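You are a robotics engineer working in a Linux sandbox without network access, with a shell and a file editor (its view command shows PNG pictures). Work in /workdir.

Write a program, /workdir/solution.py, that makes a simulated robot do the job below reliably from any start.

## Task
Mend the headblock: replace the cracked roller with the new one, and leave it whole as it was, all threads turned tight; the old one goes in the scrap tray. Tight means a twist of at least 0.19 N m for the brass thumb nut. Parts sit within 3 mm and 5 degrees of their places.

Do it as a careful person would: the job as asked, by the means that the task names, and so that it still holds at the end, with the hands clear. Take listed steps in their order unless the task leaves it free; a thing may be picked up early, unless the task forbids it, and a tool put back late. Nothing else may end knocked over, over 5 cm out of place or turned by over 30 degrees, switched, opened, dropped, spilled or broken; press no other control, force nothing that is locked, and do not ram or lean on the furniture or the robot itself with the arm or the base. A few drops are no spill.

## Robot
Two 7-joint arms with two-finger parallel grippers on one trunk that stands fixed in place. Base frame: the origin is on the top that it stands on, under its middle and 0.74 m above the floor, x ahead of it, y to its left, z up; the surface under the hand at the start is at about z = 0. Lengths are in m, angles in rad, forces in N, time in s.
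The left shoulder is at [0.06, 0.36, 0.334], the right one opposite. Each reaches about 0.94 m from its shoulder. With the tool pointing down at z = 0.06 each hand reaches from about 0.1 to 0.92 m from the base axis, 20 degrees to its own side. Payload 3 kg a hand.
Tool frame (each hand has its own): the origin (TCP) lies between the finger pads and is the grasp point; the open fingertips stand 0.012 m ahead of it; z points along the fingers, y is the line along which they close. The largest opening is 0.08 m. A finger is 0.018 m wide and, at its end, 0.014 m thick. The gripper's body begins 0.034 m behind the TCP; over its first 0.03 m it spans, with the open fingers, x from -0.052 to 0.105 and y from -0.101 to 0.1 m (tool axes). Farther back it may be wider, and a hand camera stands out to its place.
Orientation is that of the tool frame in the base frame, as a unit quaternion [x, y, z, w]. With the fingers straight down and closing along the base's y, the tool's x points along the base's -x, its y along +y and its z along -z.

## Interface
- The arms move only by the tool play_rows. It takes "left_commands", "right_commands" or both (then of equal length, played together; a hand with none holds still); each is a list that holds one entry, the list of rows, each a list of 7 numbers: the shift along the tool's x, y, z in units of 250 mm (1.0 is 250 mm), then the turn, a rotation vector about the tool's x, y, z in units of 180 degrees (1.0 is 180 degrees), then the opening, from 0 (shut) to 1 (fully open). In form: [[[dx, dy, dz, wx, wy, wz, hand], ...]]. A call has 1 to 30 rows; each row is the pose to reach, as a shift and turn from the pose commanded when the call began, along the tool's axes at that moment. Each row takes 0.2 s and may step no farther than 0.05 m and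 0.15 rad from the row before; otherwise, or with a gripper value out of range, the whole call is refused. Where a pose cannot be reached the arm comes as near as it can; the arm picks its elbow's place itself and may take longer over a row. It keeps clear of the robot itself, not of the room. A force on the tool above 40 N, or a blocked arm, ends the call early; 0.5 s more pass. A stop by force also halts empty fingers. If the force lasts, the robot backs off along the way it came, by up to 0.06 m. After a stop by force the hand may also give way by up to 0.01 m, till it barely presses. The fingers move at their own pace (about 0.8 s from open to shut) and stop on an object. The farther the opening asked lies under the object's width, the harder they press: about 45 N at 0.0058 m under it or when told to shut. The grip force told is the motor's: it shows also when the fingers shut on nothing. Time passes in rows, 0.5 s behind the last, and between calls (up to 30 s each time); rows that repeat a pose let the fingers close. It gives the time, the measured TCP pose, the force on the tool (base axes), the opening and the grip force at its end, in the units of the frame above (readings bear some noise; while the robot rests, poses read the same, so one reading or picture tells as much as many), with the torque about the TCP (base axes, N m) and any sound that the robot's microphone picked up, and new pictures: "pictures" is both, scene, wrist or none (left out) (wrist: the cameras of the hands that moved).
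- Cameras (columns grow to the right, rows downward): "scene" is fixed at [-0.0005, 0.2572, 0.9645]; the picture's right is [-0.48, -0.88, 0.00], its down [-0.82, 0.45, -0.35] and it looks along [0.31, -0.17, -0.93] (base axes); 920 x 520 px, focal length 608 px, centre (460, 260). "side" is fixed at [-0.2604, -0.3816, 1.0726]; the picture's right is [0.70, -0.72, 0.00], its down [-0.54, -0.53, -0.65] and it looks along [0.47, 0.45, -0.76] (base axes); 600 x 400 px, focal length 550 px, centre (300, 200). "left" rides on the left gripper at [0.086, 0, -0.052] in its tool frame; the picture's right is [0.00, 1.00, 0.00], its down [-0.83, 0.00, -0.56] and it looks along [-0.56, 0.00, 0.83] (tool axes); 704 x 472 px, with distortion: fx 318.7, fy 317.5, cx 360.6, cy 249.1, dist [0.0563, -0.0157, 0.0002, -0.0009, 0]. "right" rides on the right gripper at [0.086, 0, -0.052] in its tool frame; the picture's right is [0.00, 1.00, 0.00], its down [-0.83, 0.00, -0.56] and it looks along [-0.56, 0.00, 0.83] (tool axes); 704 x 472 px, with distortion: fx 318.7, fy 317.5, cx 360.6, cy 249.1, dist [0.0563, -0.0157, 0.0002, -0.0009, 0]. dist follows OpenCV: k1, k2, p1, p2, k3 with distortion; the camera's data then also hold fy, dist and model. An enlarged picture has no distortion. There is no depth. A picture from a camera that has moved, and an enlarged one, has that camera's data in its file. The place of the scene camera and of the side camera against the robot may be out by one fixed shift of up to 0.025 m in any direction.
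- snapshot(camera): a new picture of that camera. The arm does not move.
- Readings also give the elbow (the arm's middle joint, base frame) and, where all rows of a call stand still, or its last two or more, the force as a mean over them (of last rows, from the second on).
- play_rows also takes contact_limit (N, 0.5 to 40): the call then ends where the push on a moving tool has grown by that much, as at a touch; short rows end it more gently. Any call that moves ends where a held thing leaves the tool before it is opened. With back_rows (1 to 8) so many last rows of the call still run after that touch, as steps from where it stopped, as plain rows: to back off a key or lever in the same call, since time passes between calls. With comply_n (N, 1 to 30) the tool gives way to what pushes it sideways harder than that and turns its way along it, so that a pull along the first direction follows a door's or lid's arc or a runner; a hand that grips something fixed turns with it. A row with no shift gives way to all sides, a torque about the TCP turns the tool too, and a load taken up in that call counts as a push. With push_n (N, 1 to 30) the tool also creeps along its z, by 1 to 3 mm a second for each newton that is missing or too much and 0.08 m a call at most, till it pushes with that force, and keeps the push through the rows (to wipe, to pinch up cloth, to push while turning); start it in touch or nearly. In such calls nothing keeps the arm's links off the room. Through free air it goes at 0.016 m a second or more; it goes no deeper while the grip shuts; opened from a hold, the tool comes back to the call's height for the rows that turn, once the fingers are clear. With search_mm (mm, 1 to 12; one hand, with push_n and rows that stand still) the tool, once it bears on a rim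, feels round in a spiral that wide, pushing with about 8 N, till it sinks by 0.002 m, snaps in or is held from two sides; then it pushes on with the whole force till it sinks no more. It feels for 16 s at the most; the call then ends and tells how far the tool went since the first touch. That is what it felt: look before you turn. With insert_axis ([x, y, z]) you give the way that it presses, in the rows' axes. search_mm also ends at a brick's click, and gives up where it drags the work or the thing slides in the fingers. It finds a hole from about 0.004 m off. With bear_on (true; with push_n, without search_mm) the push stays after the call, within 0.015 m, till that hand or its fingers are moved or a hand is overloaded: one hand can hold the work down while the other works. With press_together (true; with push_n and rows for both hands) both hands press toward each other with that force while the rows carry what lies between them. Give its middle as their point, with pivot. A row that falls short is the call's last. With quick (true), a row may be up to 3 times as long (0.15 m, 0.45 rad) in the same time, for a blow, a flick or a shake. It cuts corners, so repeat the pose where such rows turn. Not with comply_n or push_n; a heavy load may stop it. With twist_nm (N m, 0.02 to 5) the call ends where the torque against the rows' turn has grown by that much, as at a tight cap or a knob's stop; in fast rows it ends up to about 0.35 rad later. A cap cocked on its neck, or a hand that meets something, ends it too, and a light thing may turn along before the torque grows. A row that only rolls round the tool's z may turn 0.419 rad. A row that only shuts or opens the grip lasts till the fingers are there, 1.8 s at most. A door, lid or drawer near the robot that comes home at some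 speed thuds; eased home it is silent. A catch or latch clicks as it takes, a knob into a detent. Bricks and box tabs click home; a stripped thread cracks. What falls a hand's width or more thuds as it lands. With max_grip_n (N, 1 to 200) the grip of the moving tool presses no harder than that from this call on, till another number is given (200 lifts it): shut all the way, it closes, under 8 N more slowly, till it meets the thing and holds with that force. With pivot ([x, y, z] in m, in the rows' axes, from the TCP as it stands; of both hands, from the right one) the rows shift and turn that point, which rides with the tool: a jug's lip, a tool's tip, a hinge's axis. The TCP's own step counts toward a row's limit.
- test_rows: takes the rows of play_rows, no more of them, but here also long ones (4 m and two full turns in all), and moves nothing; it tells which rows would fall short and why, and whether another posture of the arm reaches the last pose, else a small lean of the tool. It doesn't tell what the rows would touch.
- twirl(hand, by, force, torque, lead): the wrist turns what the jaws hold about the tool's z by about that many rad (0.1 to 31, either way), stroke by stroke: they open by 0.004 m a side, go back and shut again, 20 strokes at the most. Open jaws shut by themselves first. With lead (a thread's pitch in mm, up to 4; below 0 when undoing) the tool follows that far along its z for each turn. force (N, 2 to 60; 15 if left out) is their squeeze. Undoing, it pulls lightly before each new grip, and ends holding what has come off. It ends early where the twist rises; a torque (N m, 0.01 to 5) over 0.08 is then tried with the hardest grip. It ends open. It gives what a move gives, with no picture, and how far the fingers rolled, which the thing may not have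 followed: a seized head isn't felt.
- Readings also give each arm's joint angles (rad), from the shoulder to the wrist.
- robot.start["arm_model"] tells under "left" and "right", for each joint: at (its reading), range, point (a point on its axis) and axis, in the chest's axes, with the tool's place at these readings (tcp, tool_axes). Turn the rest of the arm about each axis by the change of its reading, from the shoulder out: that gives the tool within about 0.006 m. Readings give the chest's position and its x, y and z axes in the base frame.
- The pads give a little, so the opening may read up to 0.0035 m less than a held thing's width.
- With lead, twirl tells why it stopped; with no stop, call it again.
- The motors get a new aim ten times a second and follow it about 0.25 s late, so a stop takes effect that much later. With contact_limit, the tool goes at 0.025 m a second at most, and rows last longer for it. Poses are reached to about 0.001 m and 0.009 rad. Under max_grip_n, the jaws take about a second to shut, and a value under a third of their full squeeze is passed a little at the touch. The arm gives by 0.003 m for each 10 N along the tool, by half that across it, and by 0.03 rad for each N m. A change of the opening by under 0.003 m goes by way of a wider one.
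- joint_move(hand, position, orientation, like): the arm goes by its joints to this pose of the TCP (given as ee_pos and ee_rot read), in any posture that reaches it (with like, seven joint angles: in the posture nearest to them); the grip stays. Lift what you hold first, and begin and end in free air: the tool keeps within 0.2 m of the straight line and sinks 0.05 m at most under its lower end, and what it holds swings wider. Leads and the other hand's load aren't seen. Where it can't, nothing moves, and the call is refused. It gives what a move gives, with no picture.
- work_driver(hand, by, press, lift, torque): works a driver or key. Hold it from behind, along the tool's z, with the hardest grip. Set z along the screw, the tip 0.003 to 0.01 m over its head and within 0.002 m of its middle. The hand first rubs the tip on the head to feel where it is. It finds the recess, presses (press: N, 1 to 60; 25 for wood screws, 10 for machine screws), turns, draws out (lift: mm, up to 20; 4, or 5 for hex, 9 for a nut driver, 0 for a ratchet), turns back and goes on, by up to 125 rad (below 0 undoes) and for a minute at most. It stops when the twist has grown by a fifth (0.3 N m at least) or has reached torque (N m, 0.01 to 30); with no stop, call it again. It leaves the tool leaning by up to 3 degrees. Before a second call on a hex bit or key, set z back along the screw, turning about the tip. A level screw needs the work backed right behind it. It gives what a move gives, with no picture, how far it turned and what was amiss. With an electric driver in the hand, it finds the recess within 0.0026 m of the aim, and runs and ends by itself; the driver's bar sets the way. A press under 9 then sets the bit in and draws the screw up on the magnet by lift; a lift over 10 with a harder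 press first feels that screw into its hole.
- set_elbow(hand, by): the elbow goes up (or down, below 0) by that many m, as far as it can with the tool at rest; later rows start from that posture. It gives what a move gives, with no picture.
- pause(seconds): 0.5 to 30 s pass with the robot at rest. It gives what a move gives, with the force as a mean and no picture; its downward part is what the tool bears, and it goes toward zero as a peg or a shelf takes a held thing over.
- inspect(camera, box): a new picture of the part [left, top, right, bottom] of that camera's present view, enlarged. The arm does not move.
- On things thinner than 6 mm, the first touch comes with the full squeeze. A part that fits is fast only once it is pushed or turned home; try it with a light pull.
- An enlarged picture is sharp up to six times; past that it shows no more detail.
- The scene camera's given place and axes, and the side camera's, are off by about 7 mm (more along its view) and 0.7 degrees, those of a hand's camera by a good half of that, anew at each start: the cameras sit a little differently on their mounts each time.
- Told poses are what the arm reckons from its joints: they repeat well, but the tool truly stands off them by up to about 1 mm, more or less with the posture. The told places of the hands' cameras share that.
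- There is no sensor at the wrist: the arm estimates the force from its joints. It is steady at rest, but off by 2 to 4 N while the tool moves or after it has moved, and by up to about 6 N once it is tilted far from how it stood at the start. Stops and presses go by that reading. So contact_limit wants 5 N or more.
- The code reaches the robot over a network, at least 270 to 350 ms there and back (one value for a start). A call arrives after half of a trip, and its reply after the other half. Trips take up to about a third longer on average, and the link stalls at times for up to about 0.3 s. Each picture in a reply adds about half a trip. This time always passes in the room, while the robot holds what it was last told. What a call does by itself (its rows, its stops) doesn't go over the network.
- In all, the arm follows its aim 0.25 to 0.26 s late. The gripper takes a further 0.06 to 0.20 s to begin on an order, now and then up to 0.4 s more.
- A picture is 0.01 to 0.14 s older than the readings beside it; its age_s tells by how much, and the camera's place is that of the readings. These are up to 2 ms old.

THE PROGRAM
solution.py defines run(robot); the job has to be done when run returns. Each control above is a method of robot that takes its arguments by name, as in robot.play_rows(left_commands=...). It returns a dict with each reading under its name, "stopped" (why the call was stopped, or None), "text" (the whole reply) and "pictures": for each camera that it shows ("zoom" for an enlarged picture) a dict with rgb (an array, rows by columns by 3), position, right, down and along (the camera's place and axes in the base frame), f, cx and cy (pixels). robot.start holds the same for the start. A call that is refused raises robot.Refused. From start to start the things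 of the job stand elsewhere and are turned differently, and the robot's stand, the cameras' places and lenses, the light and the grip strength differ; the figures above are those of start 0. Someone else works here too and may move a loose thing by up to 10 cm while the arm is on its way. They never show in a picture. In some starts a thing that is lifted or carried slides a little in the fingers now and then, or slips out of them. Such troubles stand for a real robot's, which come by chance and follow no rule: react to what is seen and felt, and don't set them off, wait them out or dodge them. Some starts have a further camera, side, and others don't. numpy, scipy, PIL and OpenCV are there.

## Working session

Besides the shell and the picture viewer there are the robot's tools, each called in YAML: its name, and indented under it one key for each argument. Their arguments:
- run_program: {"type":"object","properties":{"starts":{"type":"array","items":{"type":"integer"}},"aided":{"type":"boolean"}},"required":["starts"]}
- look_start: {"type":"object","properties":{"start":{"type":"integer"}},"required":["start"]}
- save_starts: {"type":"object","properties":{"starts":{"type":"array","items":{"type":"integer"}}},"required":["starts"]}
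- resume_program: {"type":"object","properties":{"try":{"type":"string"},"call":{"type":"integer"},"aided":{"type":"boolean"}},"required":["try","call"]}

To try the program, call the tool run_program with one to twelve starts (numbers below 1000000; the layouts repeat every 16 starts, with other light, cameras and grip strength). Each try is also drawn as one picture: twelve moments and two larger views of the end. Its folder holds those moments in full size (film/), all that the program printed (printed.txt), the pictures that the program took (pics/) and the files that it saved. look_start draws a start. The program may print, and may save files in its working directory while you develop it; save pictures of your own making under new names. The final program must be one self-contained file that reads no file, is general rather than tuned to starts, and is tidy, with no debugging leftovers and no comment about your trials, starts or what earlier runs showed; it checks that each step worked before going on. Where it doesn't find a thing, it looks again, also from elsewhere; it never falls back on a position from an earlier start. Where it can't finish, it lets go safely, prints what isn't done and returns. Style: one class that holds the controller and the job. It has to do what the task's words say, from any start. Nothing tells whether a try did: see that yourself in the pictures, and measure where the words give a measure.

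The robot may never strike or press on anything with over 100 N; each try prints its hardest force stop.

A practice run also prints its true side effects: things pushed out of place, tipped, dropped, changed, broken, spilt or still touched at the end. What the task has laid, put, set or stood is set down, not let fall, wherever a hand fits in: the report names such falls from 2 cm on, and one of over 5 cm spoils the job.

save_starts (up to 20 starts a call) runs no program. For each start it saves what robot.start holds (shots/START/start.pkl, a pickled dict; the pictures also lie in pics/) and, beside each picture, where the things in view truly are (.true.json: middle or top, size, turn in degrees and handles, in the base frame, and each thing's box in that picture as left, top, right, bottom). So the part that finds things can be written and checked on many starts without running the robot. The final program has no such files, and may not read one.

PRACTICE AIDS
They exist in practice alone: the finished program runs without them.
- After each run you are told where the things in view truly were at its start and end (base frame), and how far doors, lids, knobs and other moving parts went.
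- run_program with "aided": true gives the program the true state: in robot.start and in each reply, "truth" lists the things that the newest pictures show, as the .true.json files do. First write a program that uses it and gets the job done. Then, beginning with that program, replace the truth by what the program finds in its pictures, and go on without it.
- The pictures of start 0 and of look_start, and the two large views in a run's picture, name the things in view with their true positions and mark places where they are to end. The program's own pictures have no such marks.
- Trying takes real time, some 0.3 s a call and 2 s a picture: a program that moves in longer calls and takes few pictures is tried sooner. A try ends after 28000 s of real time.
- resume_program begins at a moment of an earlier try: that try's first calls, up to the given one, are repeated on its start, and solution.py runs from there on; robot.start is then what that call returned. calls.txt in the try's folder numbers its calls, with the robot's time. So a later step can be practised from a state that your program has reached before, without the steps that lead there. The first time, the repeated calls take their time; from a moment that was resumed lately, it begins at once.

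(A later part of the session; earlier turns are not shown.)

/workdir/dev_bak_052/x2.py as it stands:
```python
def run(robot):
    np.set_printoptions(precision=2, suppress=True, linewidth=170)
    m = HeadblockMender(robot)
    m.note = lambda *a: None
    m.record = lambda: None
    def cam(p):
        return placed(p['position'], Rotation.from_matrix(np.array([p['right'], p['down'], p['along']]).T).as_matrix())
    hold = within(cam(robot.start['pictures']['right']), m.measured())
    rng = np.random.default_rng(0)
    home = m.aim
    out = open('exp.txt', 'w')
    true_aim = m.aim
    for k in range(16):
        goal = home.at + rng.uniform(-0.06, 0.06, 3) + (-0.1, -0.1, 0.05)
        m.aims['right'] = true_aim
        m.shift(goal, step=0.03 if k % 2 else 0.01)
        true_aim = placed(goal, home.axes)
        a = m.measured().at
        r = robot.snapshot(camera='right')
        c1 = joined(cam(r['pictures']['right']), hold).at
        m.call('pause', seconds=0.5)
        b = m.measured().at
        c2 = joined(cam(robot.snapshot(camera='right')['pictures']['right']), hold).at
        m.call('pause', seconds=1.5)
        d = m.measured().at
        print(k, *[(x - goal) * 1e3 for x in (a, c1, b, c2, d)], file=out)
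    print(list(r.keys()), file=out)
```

```bash
cd /workdir; cat runs/055_start114/exp.txt; ls runs/055_start114/pics; cat dev/x2.py; cat dev/xp
```

```text
107 0.0 0.02 first refused x 0.124 my margin -0.0250 ow 13: the arm would meet the robot's body; short by 0.007 m and 0.0 rad; no clear posture reaches the last pose from here; it does with the tool turned by [-0.07, 0.244, 0.0] rad about the base axes)
107 0.0 0.061 first refused x 0.112 my margin -0.0160 w 13: the arm would meet the robot's body; short by 0.009 m and 0.0 rad; no clear posture reaches the last pose from here; it does with the tool turned by [-0.227, 0.122, 0.0] rad about the base axes)
107 0.05 0.02 first refused x 0.118 my margin -0.0250 w 14: the arm would meet the robot's body; short by 0.008 m and 0.0 rad; no clear posture reaches the last pose from here; it does with the tool turned by [-0.227, 0.122, 0.0] rad about the base axes)
107 0.05 0.061 first refused x 0.112 my margin -0.0160 w 13: the arm would meet the robot's body; short by 0.005 m and 0.0 rad; no clear posture reaches the last pose from here; it does with the tool turned by [-0.227, 0.122, 0.0] rad about the base axes)
90 0.0 0.02 first refused x 0.130 my margin -0.0250 w 13: the arm would meet the robot's body; short by 0.007 m and 0.0 rad; no clear posture reaches the last pose from here; it does with the tool turned by [-0.192, 0.192, 0.0] rad about the base axes)
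90 0.0 0.061 first refused x 0.118 my margin -0.0160 w 13: the arm would meet the robot's body; short by 0.005 m and 0.0 rad; no clear posture reaches the last pose from here; it does with the tool turned by [-0.192, 0.192, 0.0] rad about the base axes)
90 0.0 0.1 first refused x 0.106 my margin -0.0280 w 13: the arm would meet the robot's body; short by 0.005 m and 0.0 rad; no clear posture reaches the last pose from here; it does with the tool turned by [-0.192, 0.192, 0.0] rad about the base axes)
000_left.json
000_left.png
000_right.json
000_right.png
000_scene.json
000_scene.png
000_side.json
000_side.png
188_right.json
188_right.png
191_right.json
191_right.png
def run(robot):
    np.set_printoptions(precision=3, suppress=True, linewidth=170)
    m = HeadblockMender(robot)
    m.record = lambda: None
    out = open('exp.txt', 'w')
    m.hand = 'left'; m.park(); m.hand = 'right'
    tops = np.zeros((1, 3))
    for yaw in (107, 90):
        pose = placed([0.2, 0.0, 0.2], pointing_down(np.radians(yaw)))
        m.go(m.plans([[pose]], [0], tops, 0.06), tops)
        for y in (0.0, 0.05):
          for z in (0.02, 0.061, 0.1):
            res = []
            for x in np.arange(0.19, 0.10, -0.006):
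                goal = placed([x, y, z], pose.axes)
                path = glide(m.aim, placed([0.2, y, z], pose.axes)) + glide(placed([0.2, y, z], pose.axes), goal, 0.01)
                text = m.call('test_rows', right_commands=m.rows(path, [0.06] * len(path)))['text']
                if 'fall short' in text:
                    mg = m.follow(m.reading('joint angles'), [path])[1][0]
                    print(yaw, y, z, 'first refused x %.3f' % x, 'my margin %.4f' % mg, text[-200:], file=out)
                    break
    for k, (p, yaw) in enumerate((([0.2, 0, 0.16], 180), ([0.17, 0.1, 0.14], -135), ([0.17, -0.1, 0.14], 135))):
        pose = placed(p, pointing_down(np.radians(yaw)))
        with suppress(Trouble):
            m.go(m.plans([[pose]], [0], tops, 0.08), tops)
            m.look()
#!/bin/bash
cd /workdir; python3 dev/build.py >/dev/null; cat solution.py dev/xb.py dev/x2.py > tmp/s.py; cp tmp/s.py solution.py
```

```bash
cd /workdir; cat dev/c_motion.py
```

```text
# ---------------------------------------------------------------- the controller and the job

PITCH = 0.001
THREAD = 0.0058
LIGHT_GRIP, FIRM_GRIP, HARD_GRIP = 14, 38, 48
ROOM_TO_TURN, ROOM_TO_GRASP, ROOM_TO_LEAN = 0.42, 0.34, 0.3
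LEANS = (0.0, -0.16, -0.32, -0.46, -0.57, 0.32)
TABLE, TABLE_REACH = np.array([0.33, 0.03, 0.0]), (0.33, 0.55)
STATIONS = [((0.28, 0.05, 0.36), 0, 20), ((0.3, -0.15, 0.42), 90, 30), ((0.3, 0.12, 0.4), 90, 10)]
MORE_STATIONS = [((0.28, 0.2, 0.34), 45, 10), ((0.34, 0.05, 0.36), 170, 15), ((0.32, -0.18, 0.36), 10, 20)]
CALIBRATION_STATIONS = [(0, 0.21, 0), (0, 0.125, 0.025), (60, 0.15, 0), (120, 0.14, 0.01), (180, 0.125, 0.025), (180, 0.2, 0)]


class Trouble(Exception):
    """A step could not be done."""


class NoWay(Trouble):
    """The robot can't bring the hand where it is wanted."""


def part(name, shape, seat, seated=True):
    """A part of the job. On its seat (in the headblock's frame) it may stand proud; off it, it has a pose or is lost."""
    return SimpleNamespace(name=name, shape=shape, seat=seat, seated=seated, proud=0.0, pose=None, lost=False)


class HeadblockMender:
    def __init__(self, robot):
        self.robot = robot
        self.arms = {hand: read_arm(robot.start, hand) for hand in SIDE}
        self.offsets = {hand: np.zeros(3) for hand in SIDE}
        self.camera_log = {hand: [] for hand in SIDE}
        self.state = self.tools = None
        self.take_readings(robot.start)
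        self.aims = dict(self.tools)
        self.doubt = {hand: 1.0 for hand in SIDE}
        self.openings = {hand: FULL_OPENING for hand in SIDE}
        self.hand = 'right'
        self.mounts = {hand: np.zeros(6) for hand in SIDE}
        self.calibrated = set()
        self.shunned = None
        self.views = []
        self.bumps = np.zeros((0, 3))
        self.empty = np.zeros(ROOM.shape[:3], bool)
        self.block = self.leaflet = self.scrap_tray = self.spares_tray = None
        self.nuts = [part('nut', NUT, stud + NUT_SEAT * UP) for stud in STUDS]
        self.cover = part('cover', COVER, COVER_SEAT * UP)
        self.old_roller = part('cracked roller', OLD_ROLLER, SPINDLE + ROLLER_SEAT * UP)
        self.new_roller = part('new roller', NEW_ROLLER, SPINDLE + ROLLER_SEAT * UP, seated=False)
        self.parts = self.nuts + [self.cover, self.old_roller, self.new_roller]
        self.cover_bearing = 0.0
        self.held = self.grip = self.squeeze = None

    # ------------------------------------------------------------ readings and rows

    def call(self, control, **arguments):
        try:
            reply = getattr(self.robot, control)(**arguments)
        except self.robot.Refused as refusal:
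            self.note('REFUSAL', control, refusal)  # dev
            raise NoWay(f'the robot refuses ({refusal})') from refusal
        if 'left_ee_pos' in reply:
            self.take_readings(reply)
        return reply

    def take_readings(self, reply):
        self.state = reply
        self.tools = {hand: placed(self.reading('ee_pos', hand) + self.offsets[hand],
                                   Rotation.from_quat(self.reading('ee_rot', hand)).as_matrix()) for hand in SIDE}

    def take_camera_pose(self, camera):
        """Takes the tool's pose from that of its camera, which is fresher than the last reading. How the camera
        is told to ride on the tool, and the small fixed offset of the readings, are learnt from all views so far."""
        log = self.camera_log[self.hand]
        log.append((self.measured().axes, camera.axes, camera.at - self.reading('ee_pos')))
        tools, cameras, gaps = map(np.array, zip(*log))
        rates = np.vstack([np.hstack([axes, np.eye(3)[:, :2]]) for axes in tools])
        solved = np.linalg.solve(rates.T @ rates + np.diag([0, 0, 0, 0.3, 0.3]), rates.T @ gaps.ravel())
        axes = camera.axes @ Rotation.from_matrix(cameras.transpose(0, 2, 1) @ tools).mean().as_matrix()
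        self.offsets[self.hand][:2] = solved[3:]
        self.tools[self.hand] = placed(camera.at - axes @ solved[:3], axes)

    def reading(self, name, hand=None):
        return np.array(self.state[f'{hand or self.hand}_{name}'])

    def measured(self):
        return self.tools[self.hand]

    @property
    def aim(self):
        """The pose last commanded, which the rows of the next call start from."""
        return self.aims[self.hand]

    @property
    def arm(self):
        return self.arms[self.hand]

    def rows(self, poses, openings):
        rows, last = [], np.zeros(3)
        for pose, opening in zip(poses, openings):
            turn = turn_between(self.aim.axes, pose.axes)
            the_long_way = turn * (1 - 2 * np.pi / max(np.linalg.norm(turn), 1e-6))
            last = turn if np.linalg.norm(turn - last) < np.pi else the_long_way
            rows.append([*((pose.at - self.aim.at) @ self.aim.axes / 0.25), *(last / np.pi), opening / FULL_OPENING])
        return [np.array(rows).tolist()]

    def play(self, poses, openings=None, touching=False, **limits):
        """Plays the poses; tells whether the tool got to the last one. A stop that no limit asked for is a trouble."""
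        openings = openings or [self.openings[self.hand]] * len(poses)
        for first in range(0, len(poses), 30):
            batch, grips = poses[first:first + 30], openings[first:first + 30]
            start = self.aim
            reply = self.call('play_rows', **{f'{self.hand}_commands': self.rows(batch, grips)}, **limits)
            self.openings[self.hand] = grips[-1]
            end, now = batch[-1], self.measured()
            off = turn_between(end.axes, now.axes)
            if reply['stopped'] or np.linalg.norm(now.at - end.at) > 0.005 or np.linalg.norm(off) > 0.05:
                self.note('stop', reply['stopped'], now.at, end.at, self.reading('wrist_force'))  # dev
                way = end.at - start.at
                if 'contact_limit' in limits and self.still_held():
                    now = placed(start.at + way * ((now.at - start.at) @ way) / (way @ way), end.axes)
                self.aims[self.hand], self.doubt[self.hand] = now, 1.0
                self.check_hold()
                if reply['stopped'] and not limits:
                    raise Trouble('the arm met something')
                return False
            self.doubt[self.hand] += 0.01 + (np.linalg.norm(end.at - start.at) / 0.2) ** 2
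            gain = 0.0 if touching else self.doubt[self.hand] / (self.doubt[self.hand] + 1)
            self.doubt[self.hand] *= 1 - gain
            self.aims[self.hand] = placed(end.at + gain * (now.at - end.at), end.axes @ turned(min(gain, 0.25) * off))
            self.check_hold()
        return True

    def holds(self, part):
        return part.shape.widths[0] < self.reading('gripper_width') < part.shape.widths[1]

    def still_held(self):
        return not self.held or self.reading('gripper_width') > self.held.shape.widths[0] - 0.003

    def check_hold(self):
        if not self.still_held():
            part, self.held = self.held, None
            part.lost = not part.seated
            last = joined(self.measured(), self.grip)
            part.pose = placed(at_height(last.at, part.shape.half[2]), spun(bearing_of(last)))
            raise Trouble(f'the {part.name} slipped out of the fingers')

    @property
    def load(self):
        """The held part as a box in the tool's frame."""
        if self.held:
            corners = carried(self.grip, corners_of(self.held.shape))
            return (*self.grip.at[:2], *np.ptp(corners, axis=0)[:2] / 2, corners[:, 2].max())
        return None

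    def shift(self, point, axes=None, step=0.04, **limits):
        goal = placed(point, self.aim.axes if axes is None else axes)
        return self.play(glide(self.aim, goal, step), **limits)

    def open_jaws(self, opening):
        self.play([self.aim], [min(opening, FULL_OPENING)], touching=True)

    def shut_jaws(self, squeeze):
        if self.openings[self.hand] or squeeze != self.squeeze:
            self.squeeze = squeeze
            self.play([self.aim], [0.0], touching=True, max_grip_n=squeeze)
            self.note('shut', squeeze, self.reading('gripper_width'), self.reading('finger_force'), self.reading('wrist_force'))  # dev

    def in_reach(self, poses):
        poses = poses[::-1][::int(np.ceil(len(poses) / 30))][::-1]
        rows = self.rows(poses, [self.openings[self.hand]] * len(poses))
        verdict = self.call('test_rows', **{f'{self.hand}_commands': rows})['text']
        if 'fall short' in verdict: self.note('refused', verdict[-260:])  # dev
        return 'fall short' not in verdict

    def swing(self, pose, posture):
        """Goes to the pose by the joints; tells whether the robot agreed to."""
        try:
            reply = self.call('joint_move', hand=self.hand, position=(pose.at - self.offsets[self.hand]).tolist(),
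                              orientation=Rotation.from_matrix(pose.axes).as_quat().tolist(), like=posture.tolist())
        except NoWay:
            return False
        there = not reply['stopped'] and np.linalg.norm(self.measured().at - pose.at) < 0.004
        self.aims[self.hand], self.doubt[self.hand] = pose if there else self.measured(), 0.5
        self.check_hold()
        if reply['stopped']:
            raise Trouble('the arm met something')
        return there

    # ------------------------------------------------------------ planning and travel

    def other_balls(self):
        return arm_balls(self.arms[OTHER[self.hand]], self.reading('joint angles', OTHER[self.hand]))

    def follow(self, postures, sequences):
        """The postures after each pose of the sequences, and the least margin on each."""
        margins, visited, other = np.inf, [], self.other_balls()
        for poses in zip(*sequences):
            postures, miss = inverse(self.arm, postures, np.array([pose.at for pose in poses]),
                                     np.array([pose.axes for pose in poses]))
            margin = np.where(miss < 0.002, posture_margin(self.arm, postures, other), -0.05 - miss)
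            margins = np.minimum(margins, margin)
            visited.append(postures)
        return visited, margins

    def plans(self, sequences, costs, tops, opening, wanted=0.015):
        """Ranks sequences of poses, best first, each with the posture that suits it."""
        swivels = np.array([-0.4, 0.0, 0.4, 0.8])
        repeated = [sequence for sequence in sequences for _ in swivels]
        seeds = [seed_posture(self.arm, sequence[0], swivel) for sequence in sequences for swivel in swivels]
        visited, margins = self.follow(np.array(seeds), repeated)
        margins = margins.reshape(len(sequences), -1)
        scores = np.minimum(margins, 0.025) + 2 * np.minimum(margins - 0.005, 0) - 0.002 * np.abs(swivels - 0.3)
        found, tops = [], tops[tops[:, 2] > TRAY_FLOOR + 0.001]
        for index, (sequence, cost) in enumerate(zip(sequences, costs)):
            best = scores[index].argmax()
            if margins[index, best] < -0.012:
                continue
            room = min(hand_margin(pose, opening, tops, None if step else self.load) for step, pose in enumerate(sequence))
            found.append(SimpleNamespace(
                index=index, poses=sequence, posture=visited[0][index * len(swivels) + best], room=room,
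                margin=margins[index, best], score=scores[index, best] + min(room, wanted) + 2 * min(room, 0) - cost))
        return sorted((plan for plan in found if plan.room > -0.02), key=lambda plan: -plan.score)

    def route(self, goal, sweep, tops):
        """Up, across and down to the goal, no higher than the things on the way ask for."""
        start, opening, load = self.aim, float(self.reading('gripper_width')), self.load
        for height in np.arange(min(start.at[2], goal.at[2]), 0.46, 0.015):
            first, last = (placed(at_height(pose.at, max(height, pose.at[2])), pose.axes) for pose in (start, goal))
            if all(hand_margin(pose, opening, tops, load) > 0.02 for pose in glide(first, last, 0.015, 0.07, sweep)):
                break
        rise = glide(start, first) + [first] if first.at[2] > start.at[2] + 1e-4 else []
        sink = [last] + glide(last, goal) if last.at[2] > goal.at[2] + 1e-4 else []
        return rise + glide(first, last, sweep=sweep) + sink

    def travel(self, plan, tops):
        """Brings the hand to the plan's first pose, in a posture that can do the rest."""
        goal, posture = plan.poses[0], self.reading('joint angles')
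        sweep = wrapped(yaw_of(goal.axes) - yaw_of(self.aim.axes))
        bearings = (plan.posture[0] + plan.posture[2]) - (posture[0] + posture[2])
        by_joints = self.arm.side * (bearings - (plan.posture[6] - posture[6]))
        sweep += 2 * np.pi * np.round((by_joints - sweep) / (2 * np.pi))
        path, rest = self.route(goal, sweep, tops), plan.poses[1:]
        start_margin = posture_margin(self.arm, posture, self.other_balls())[0]
        roomy = self.follow(posture, [path + rest])[1][0] > min(plan.margin, start_margin, 0.012) - 0.004
        if roomy and self.in_reach(path + rest):
            return self.play(path)
        if self.change_posture(plan, tops):
            return not rest or self.in_reach(rest)
        path = self.route(goal, sweep, tops)
        return not roomy and self.in_reach(path + rest) and self.play(path)

    def change_posture(self, plan, tops):
        goal, opening = plan.poses[0], float(self.reading('gripper_width'))
        for height in np.arange(min(self.aim.at[2], goal.at[2]), 0.46, 0.03):
            ends = [placed(at_height(pose.at, max(height, pose.at[2])), pose.axes) for pose in (self.aim, goal)]
            first = inverse(self.arm, self.reading('joint angles'), ends[0].at, ends[0].axes)[0][0]
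            last = inverse(self.arm, plan.posture, ends[1].at, ends[1].axes)[0][0]
            _, _, tcps, tools = forward(self.arm, np.linspace(first, last, 20))
            if min(hand_margin(placed(tcp, tool), opening, tops, self.load) for tcp, tool in zip(tcps, tools)) > 0.03 \
                    and tcps[:, 2].min() > 0.07:
                break
        if ends[0].at[2] > self.aim.at[2] + 1e-4:
            self.shift(ends[0].at)
        return self.swing(ends[1], last) and (ends[1].at[2] < goal.at[2] + 1e-4 or self.shift(goal.at, goal.axes))

    def go(self, plans, tops):
        """Travels to the start of the best plan that the robot can follow."""
        for plan in plans[:6]:
            self.note('plan', plan.index, 'margin %.3f room %.3f' % (plan.margin, plan.room), plan.poses[-1].at, 'yaw %.0f lean %.2f' % (np.degrees(yaw_of(plan.poses[0].axes)), lean_of(plan.poses[0].axes)))  # dev
            if self.travel(plan, tops):
                return plan
        raise NoWay('the arm finds no way there')

    def park(self):
        """Folds the arm away, high up, with the flat of its shoulder toward the work."""
        posture = np.array([0.6, -0.1, -0.86, 1.75, -0.08, 1.45, -0.8])
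        _, _, tcp, tool = forward(self.arm, posture)
        self.shift(at_height(self.aim.at, max(self.aim.at[2], 0.4)))
        self.swing(placed(tcp[0], tool[0]), posture)

    def change_hands(self):
        """Parks the working arm and brings the other one over the table."""
        self.park()
        self.hand = OTHER[self.hand]
        self.note('HAND', self.hand)  # dev
        ready = placed([0.36, -0.05 * self.arm.side, 0.4], pointing_down(self.arm.side * np.pi / 4))
        self.swing(ready, inverse(self.arm, seed_posture(self.arm, ready, 0.3), ready.at, ready.axes)[0][0])

    def ease(self, hand, places):
        """How well an arm lies for the places: (point, least distance from the shoulder that the work there wants)."""
        distances = np.array([apart(point, self.arms[hand].points[0]) for point, _ in places])
        lack = min(0.0, *(distances - [least for _, least in places]), *(0.8 - distances))
        return lack + 0.015 * (hand == self.hand) - 0.2 * (hand == self.shunned)
```

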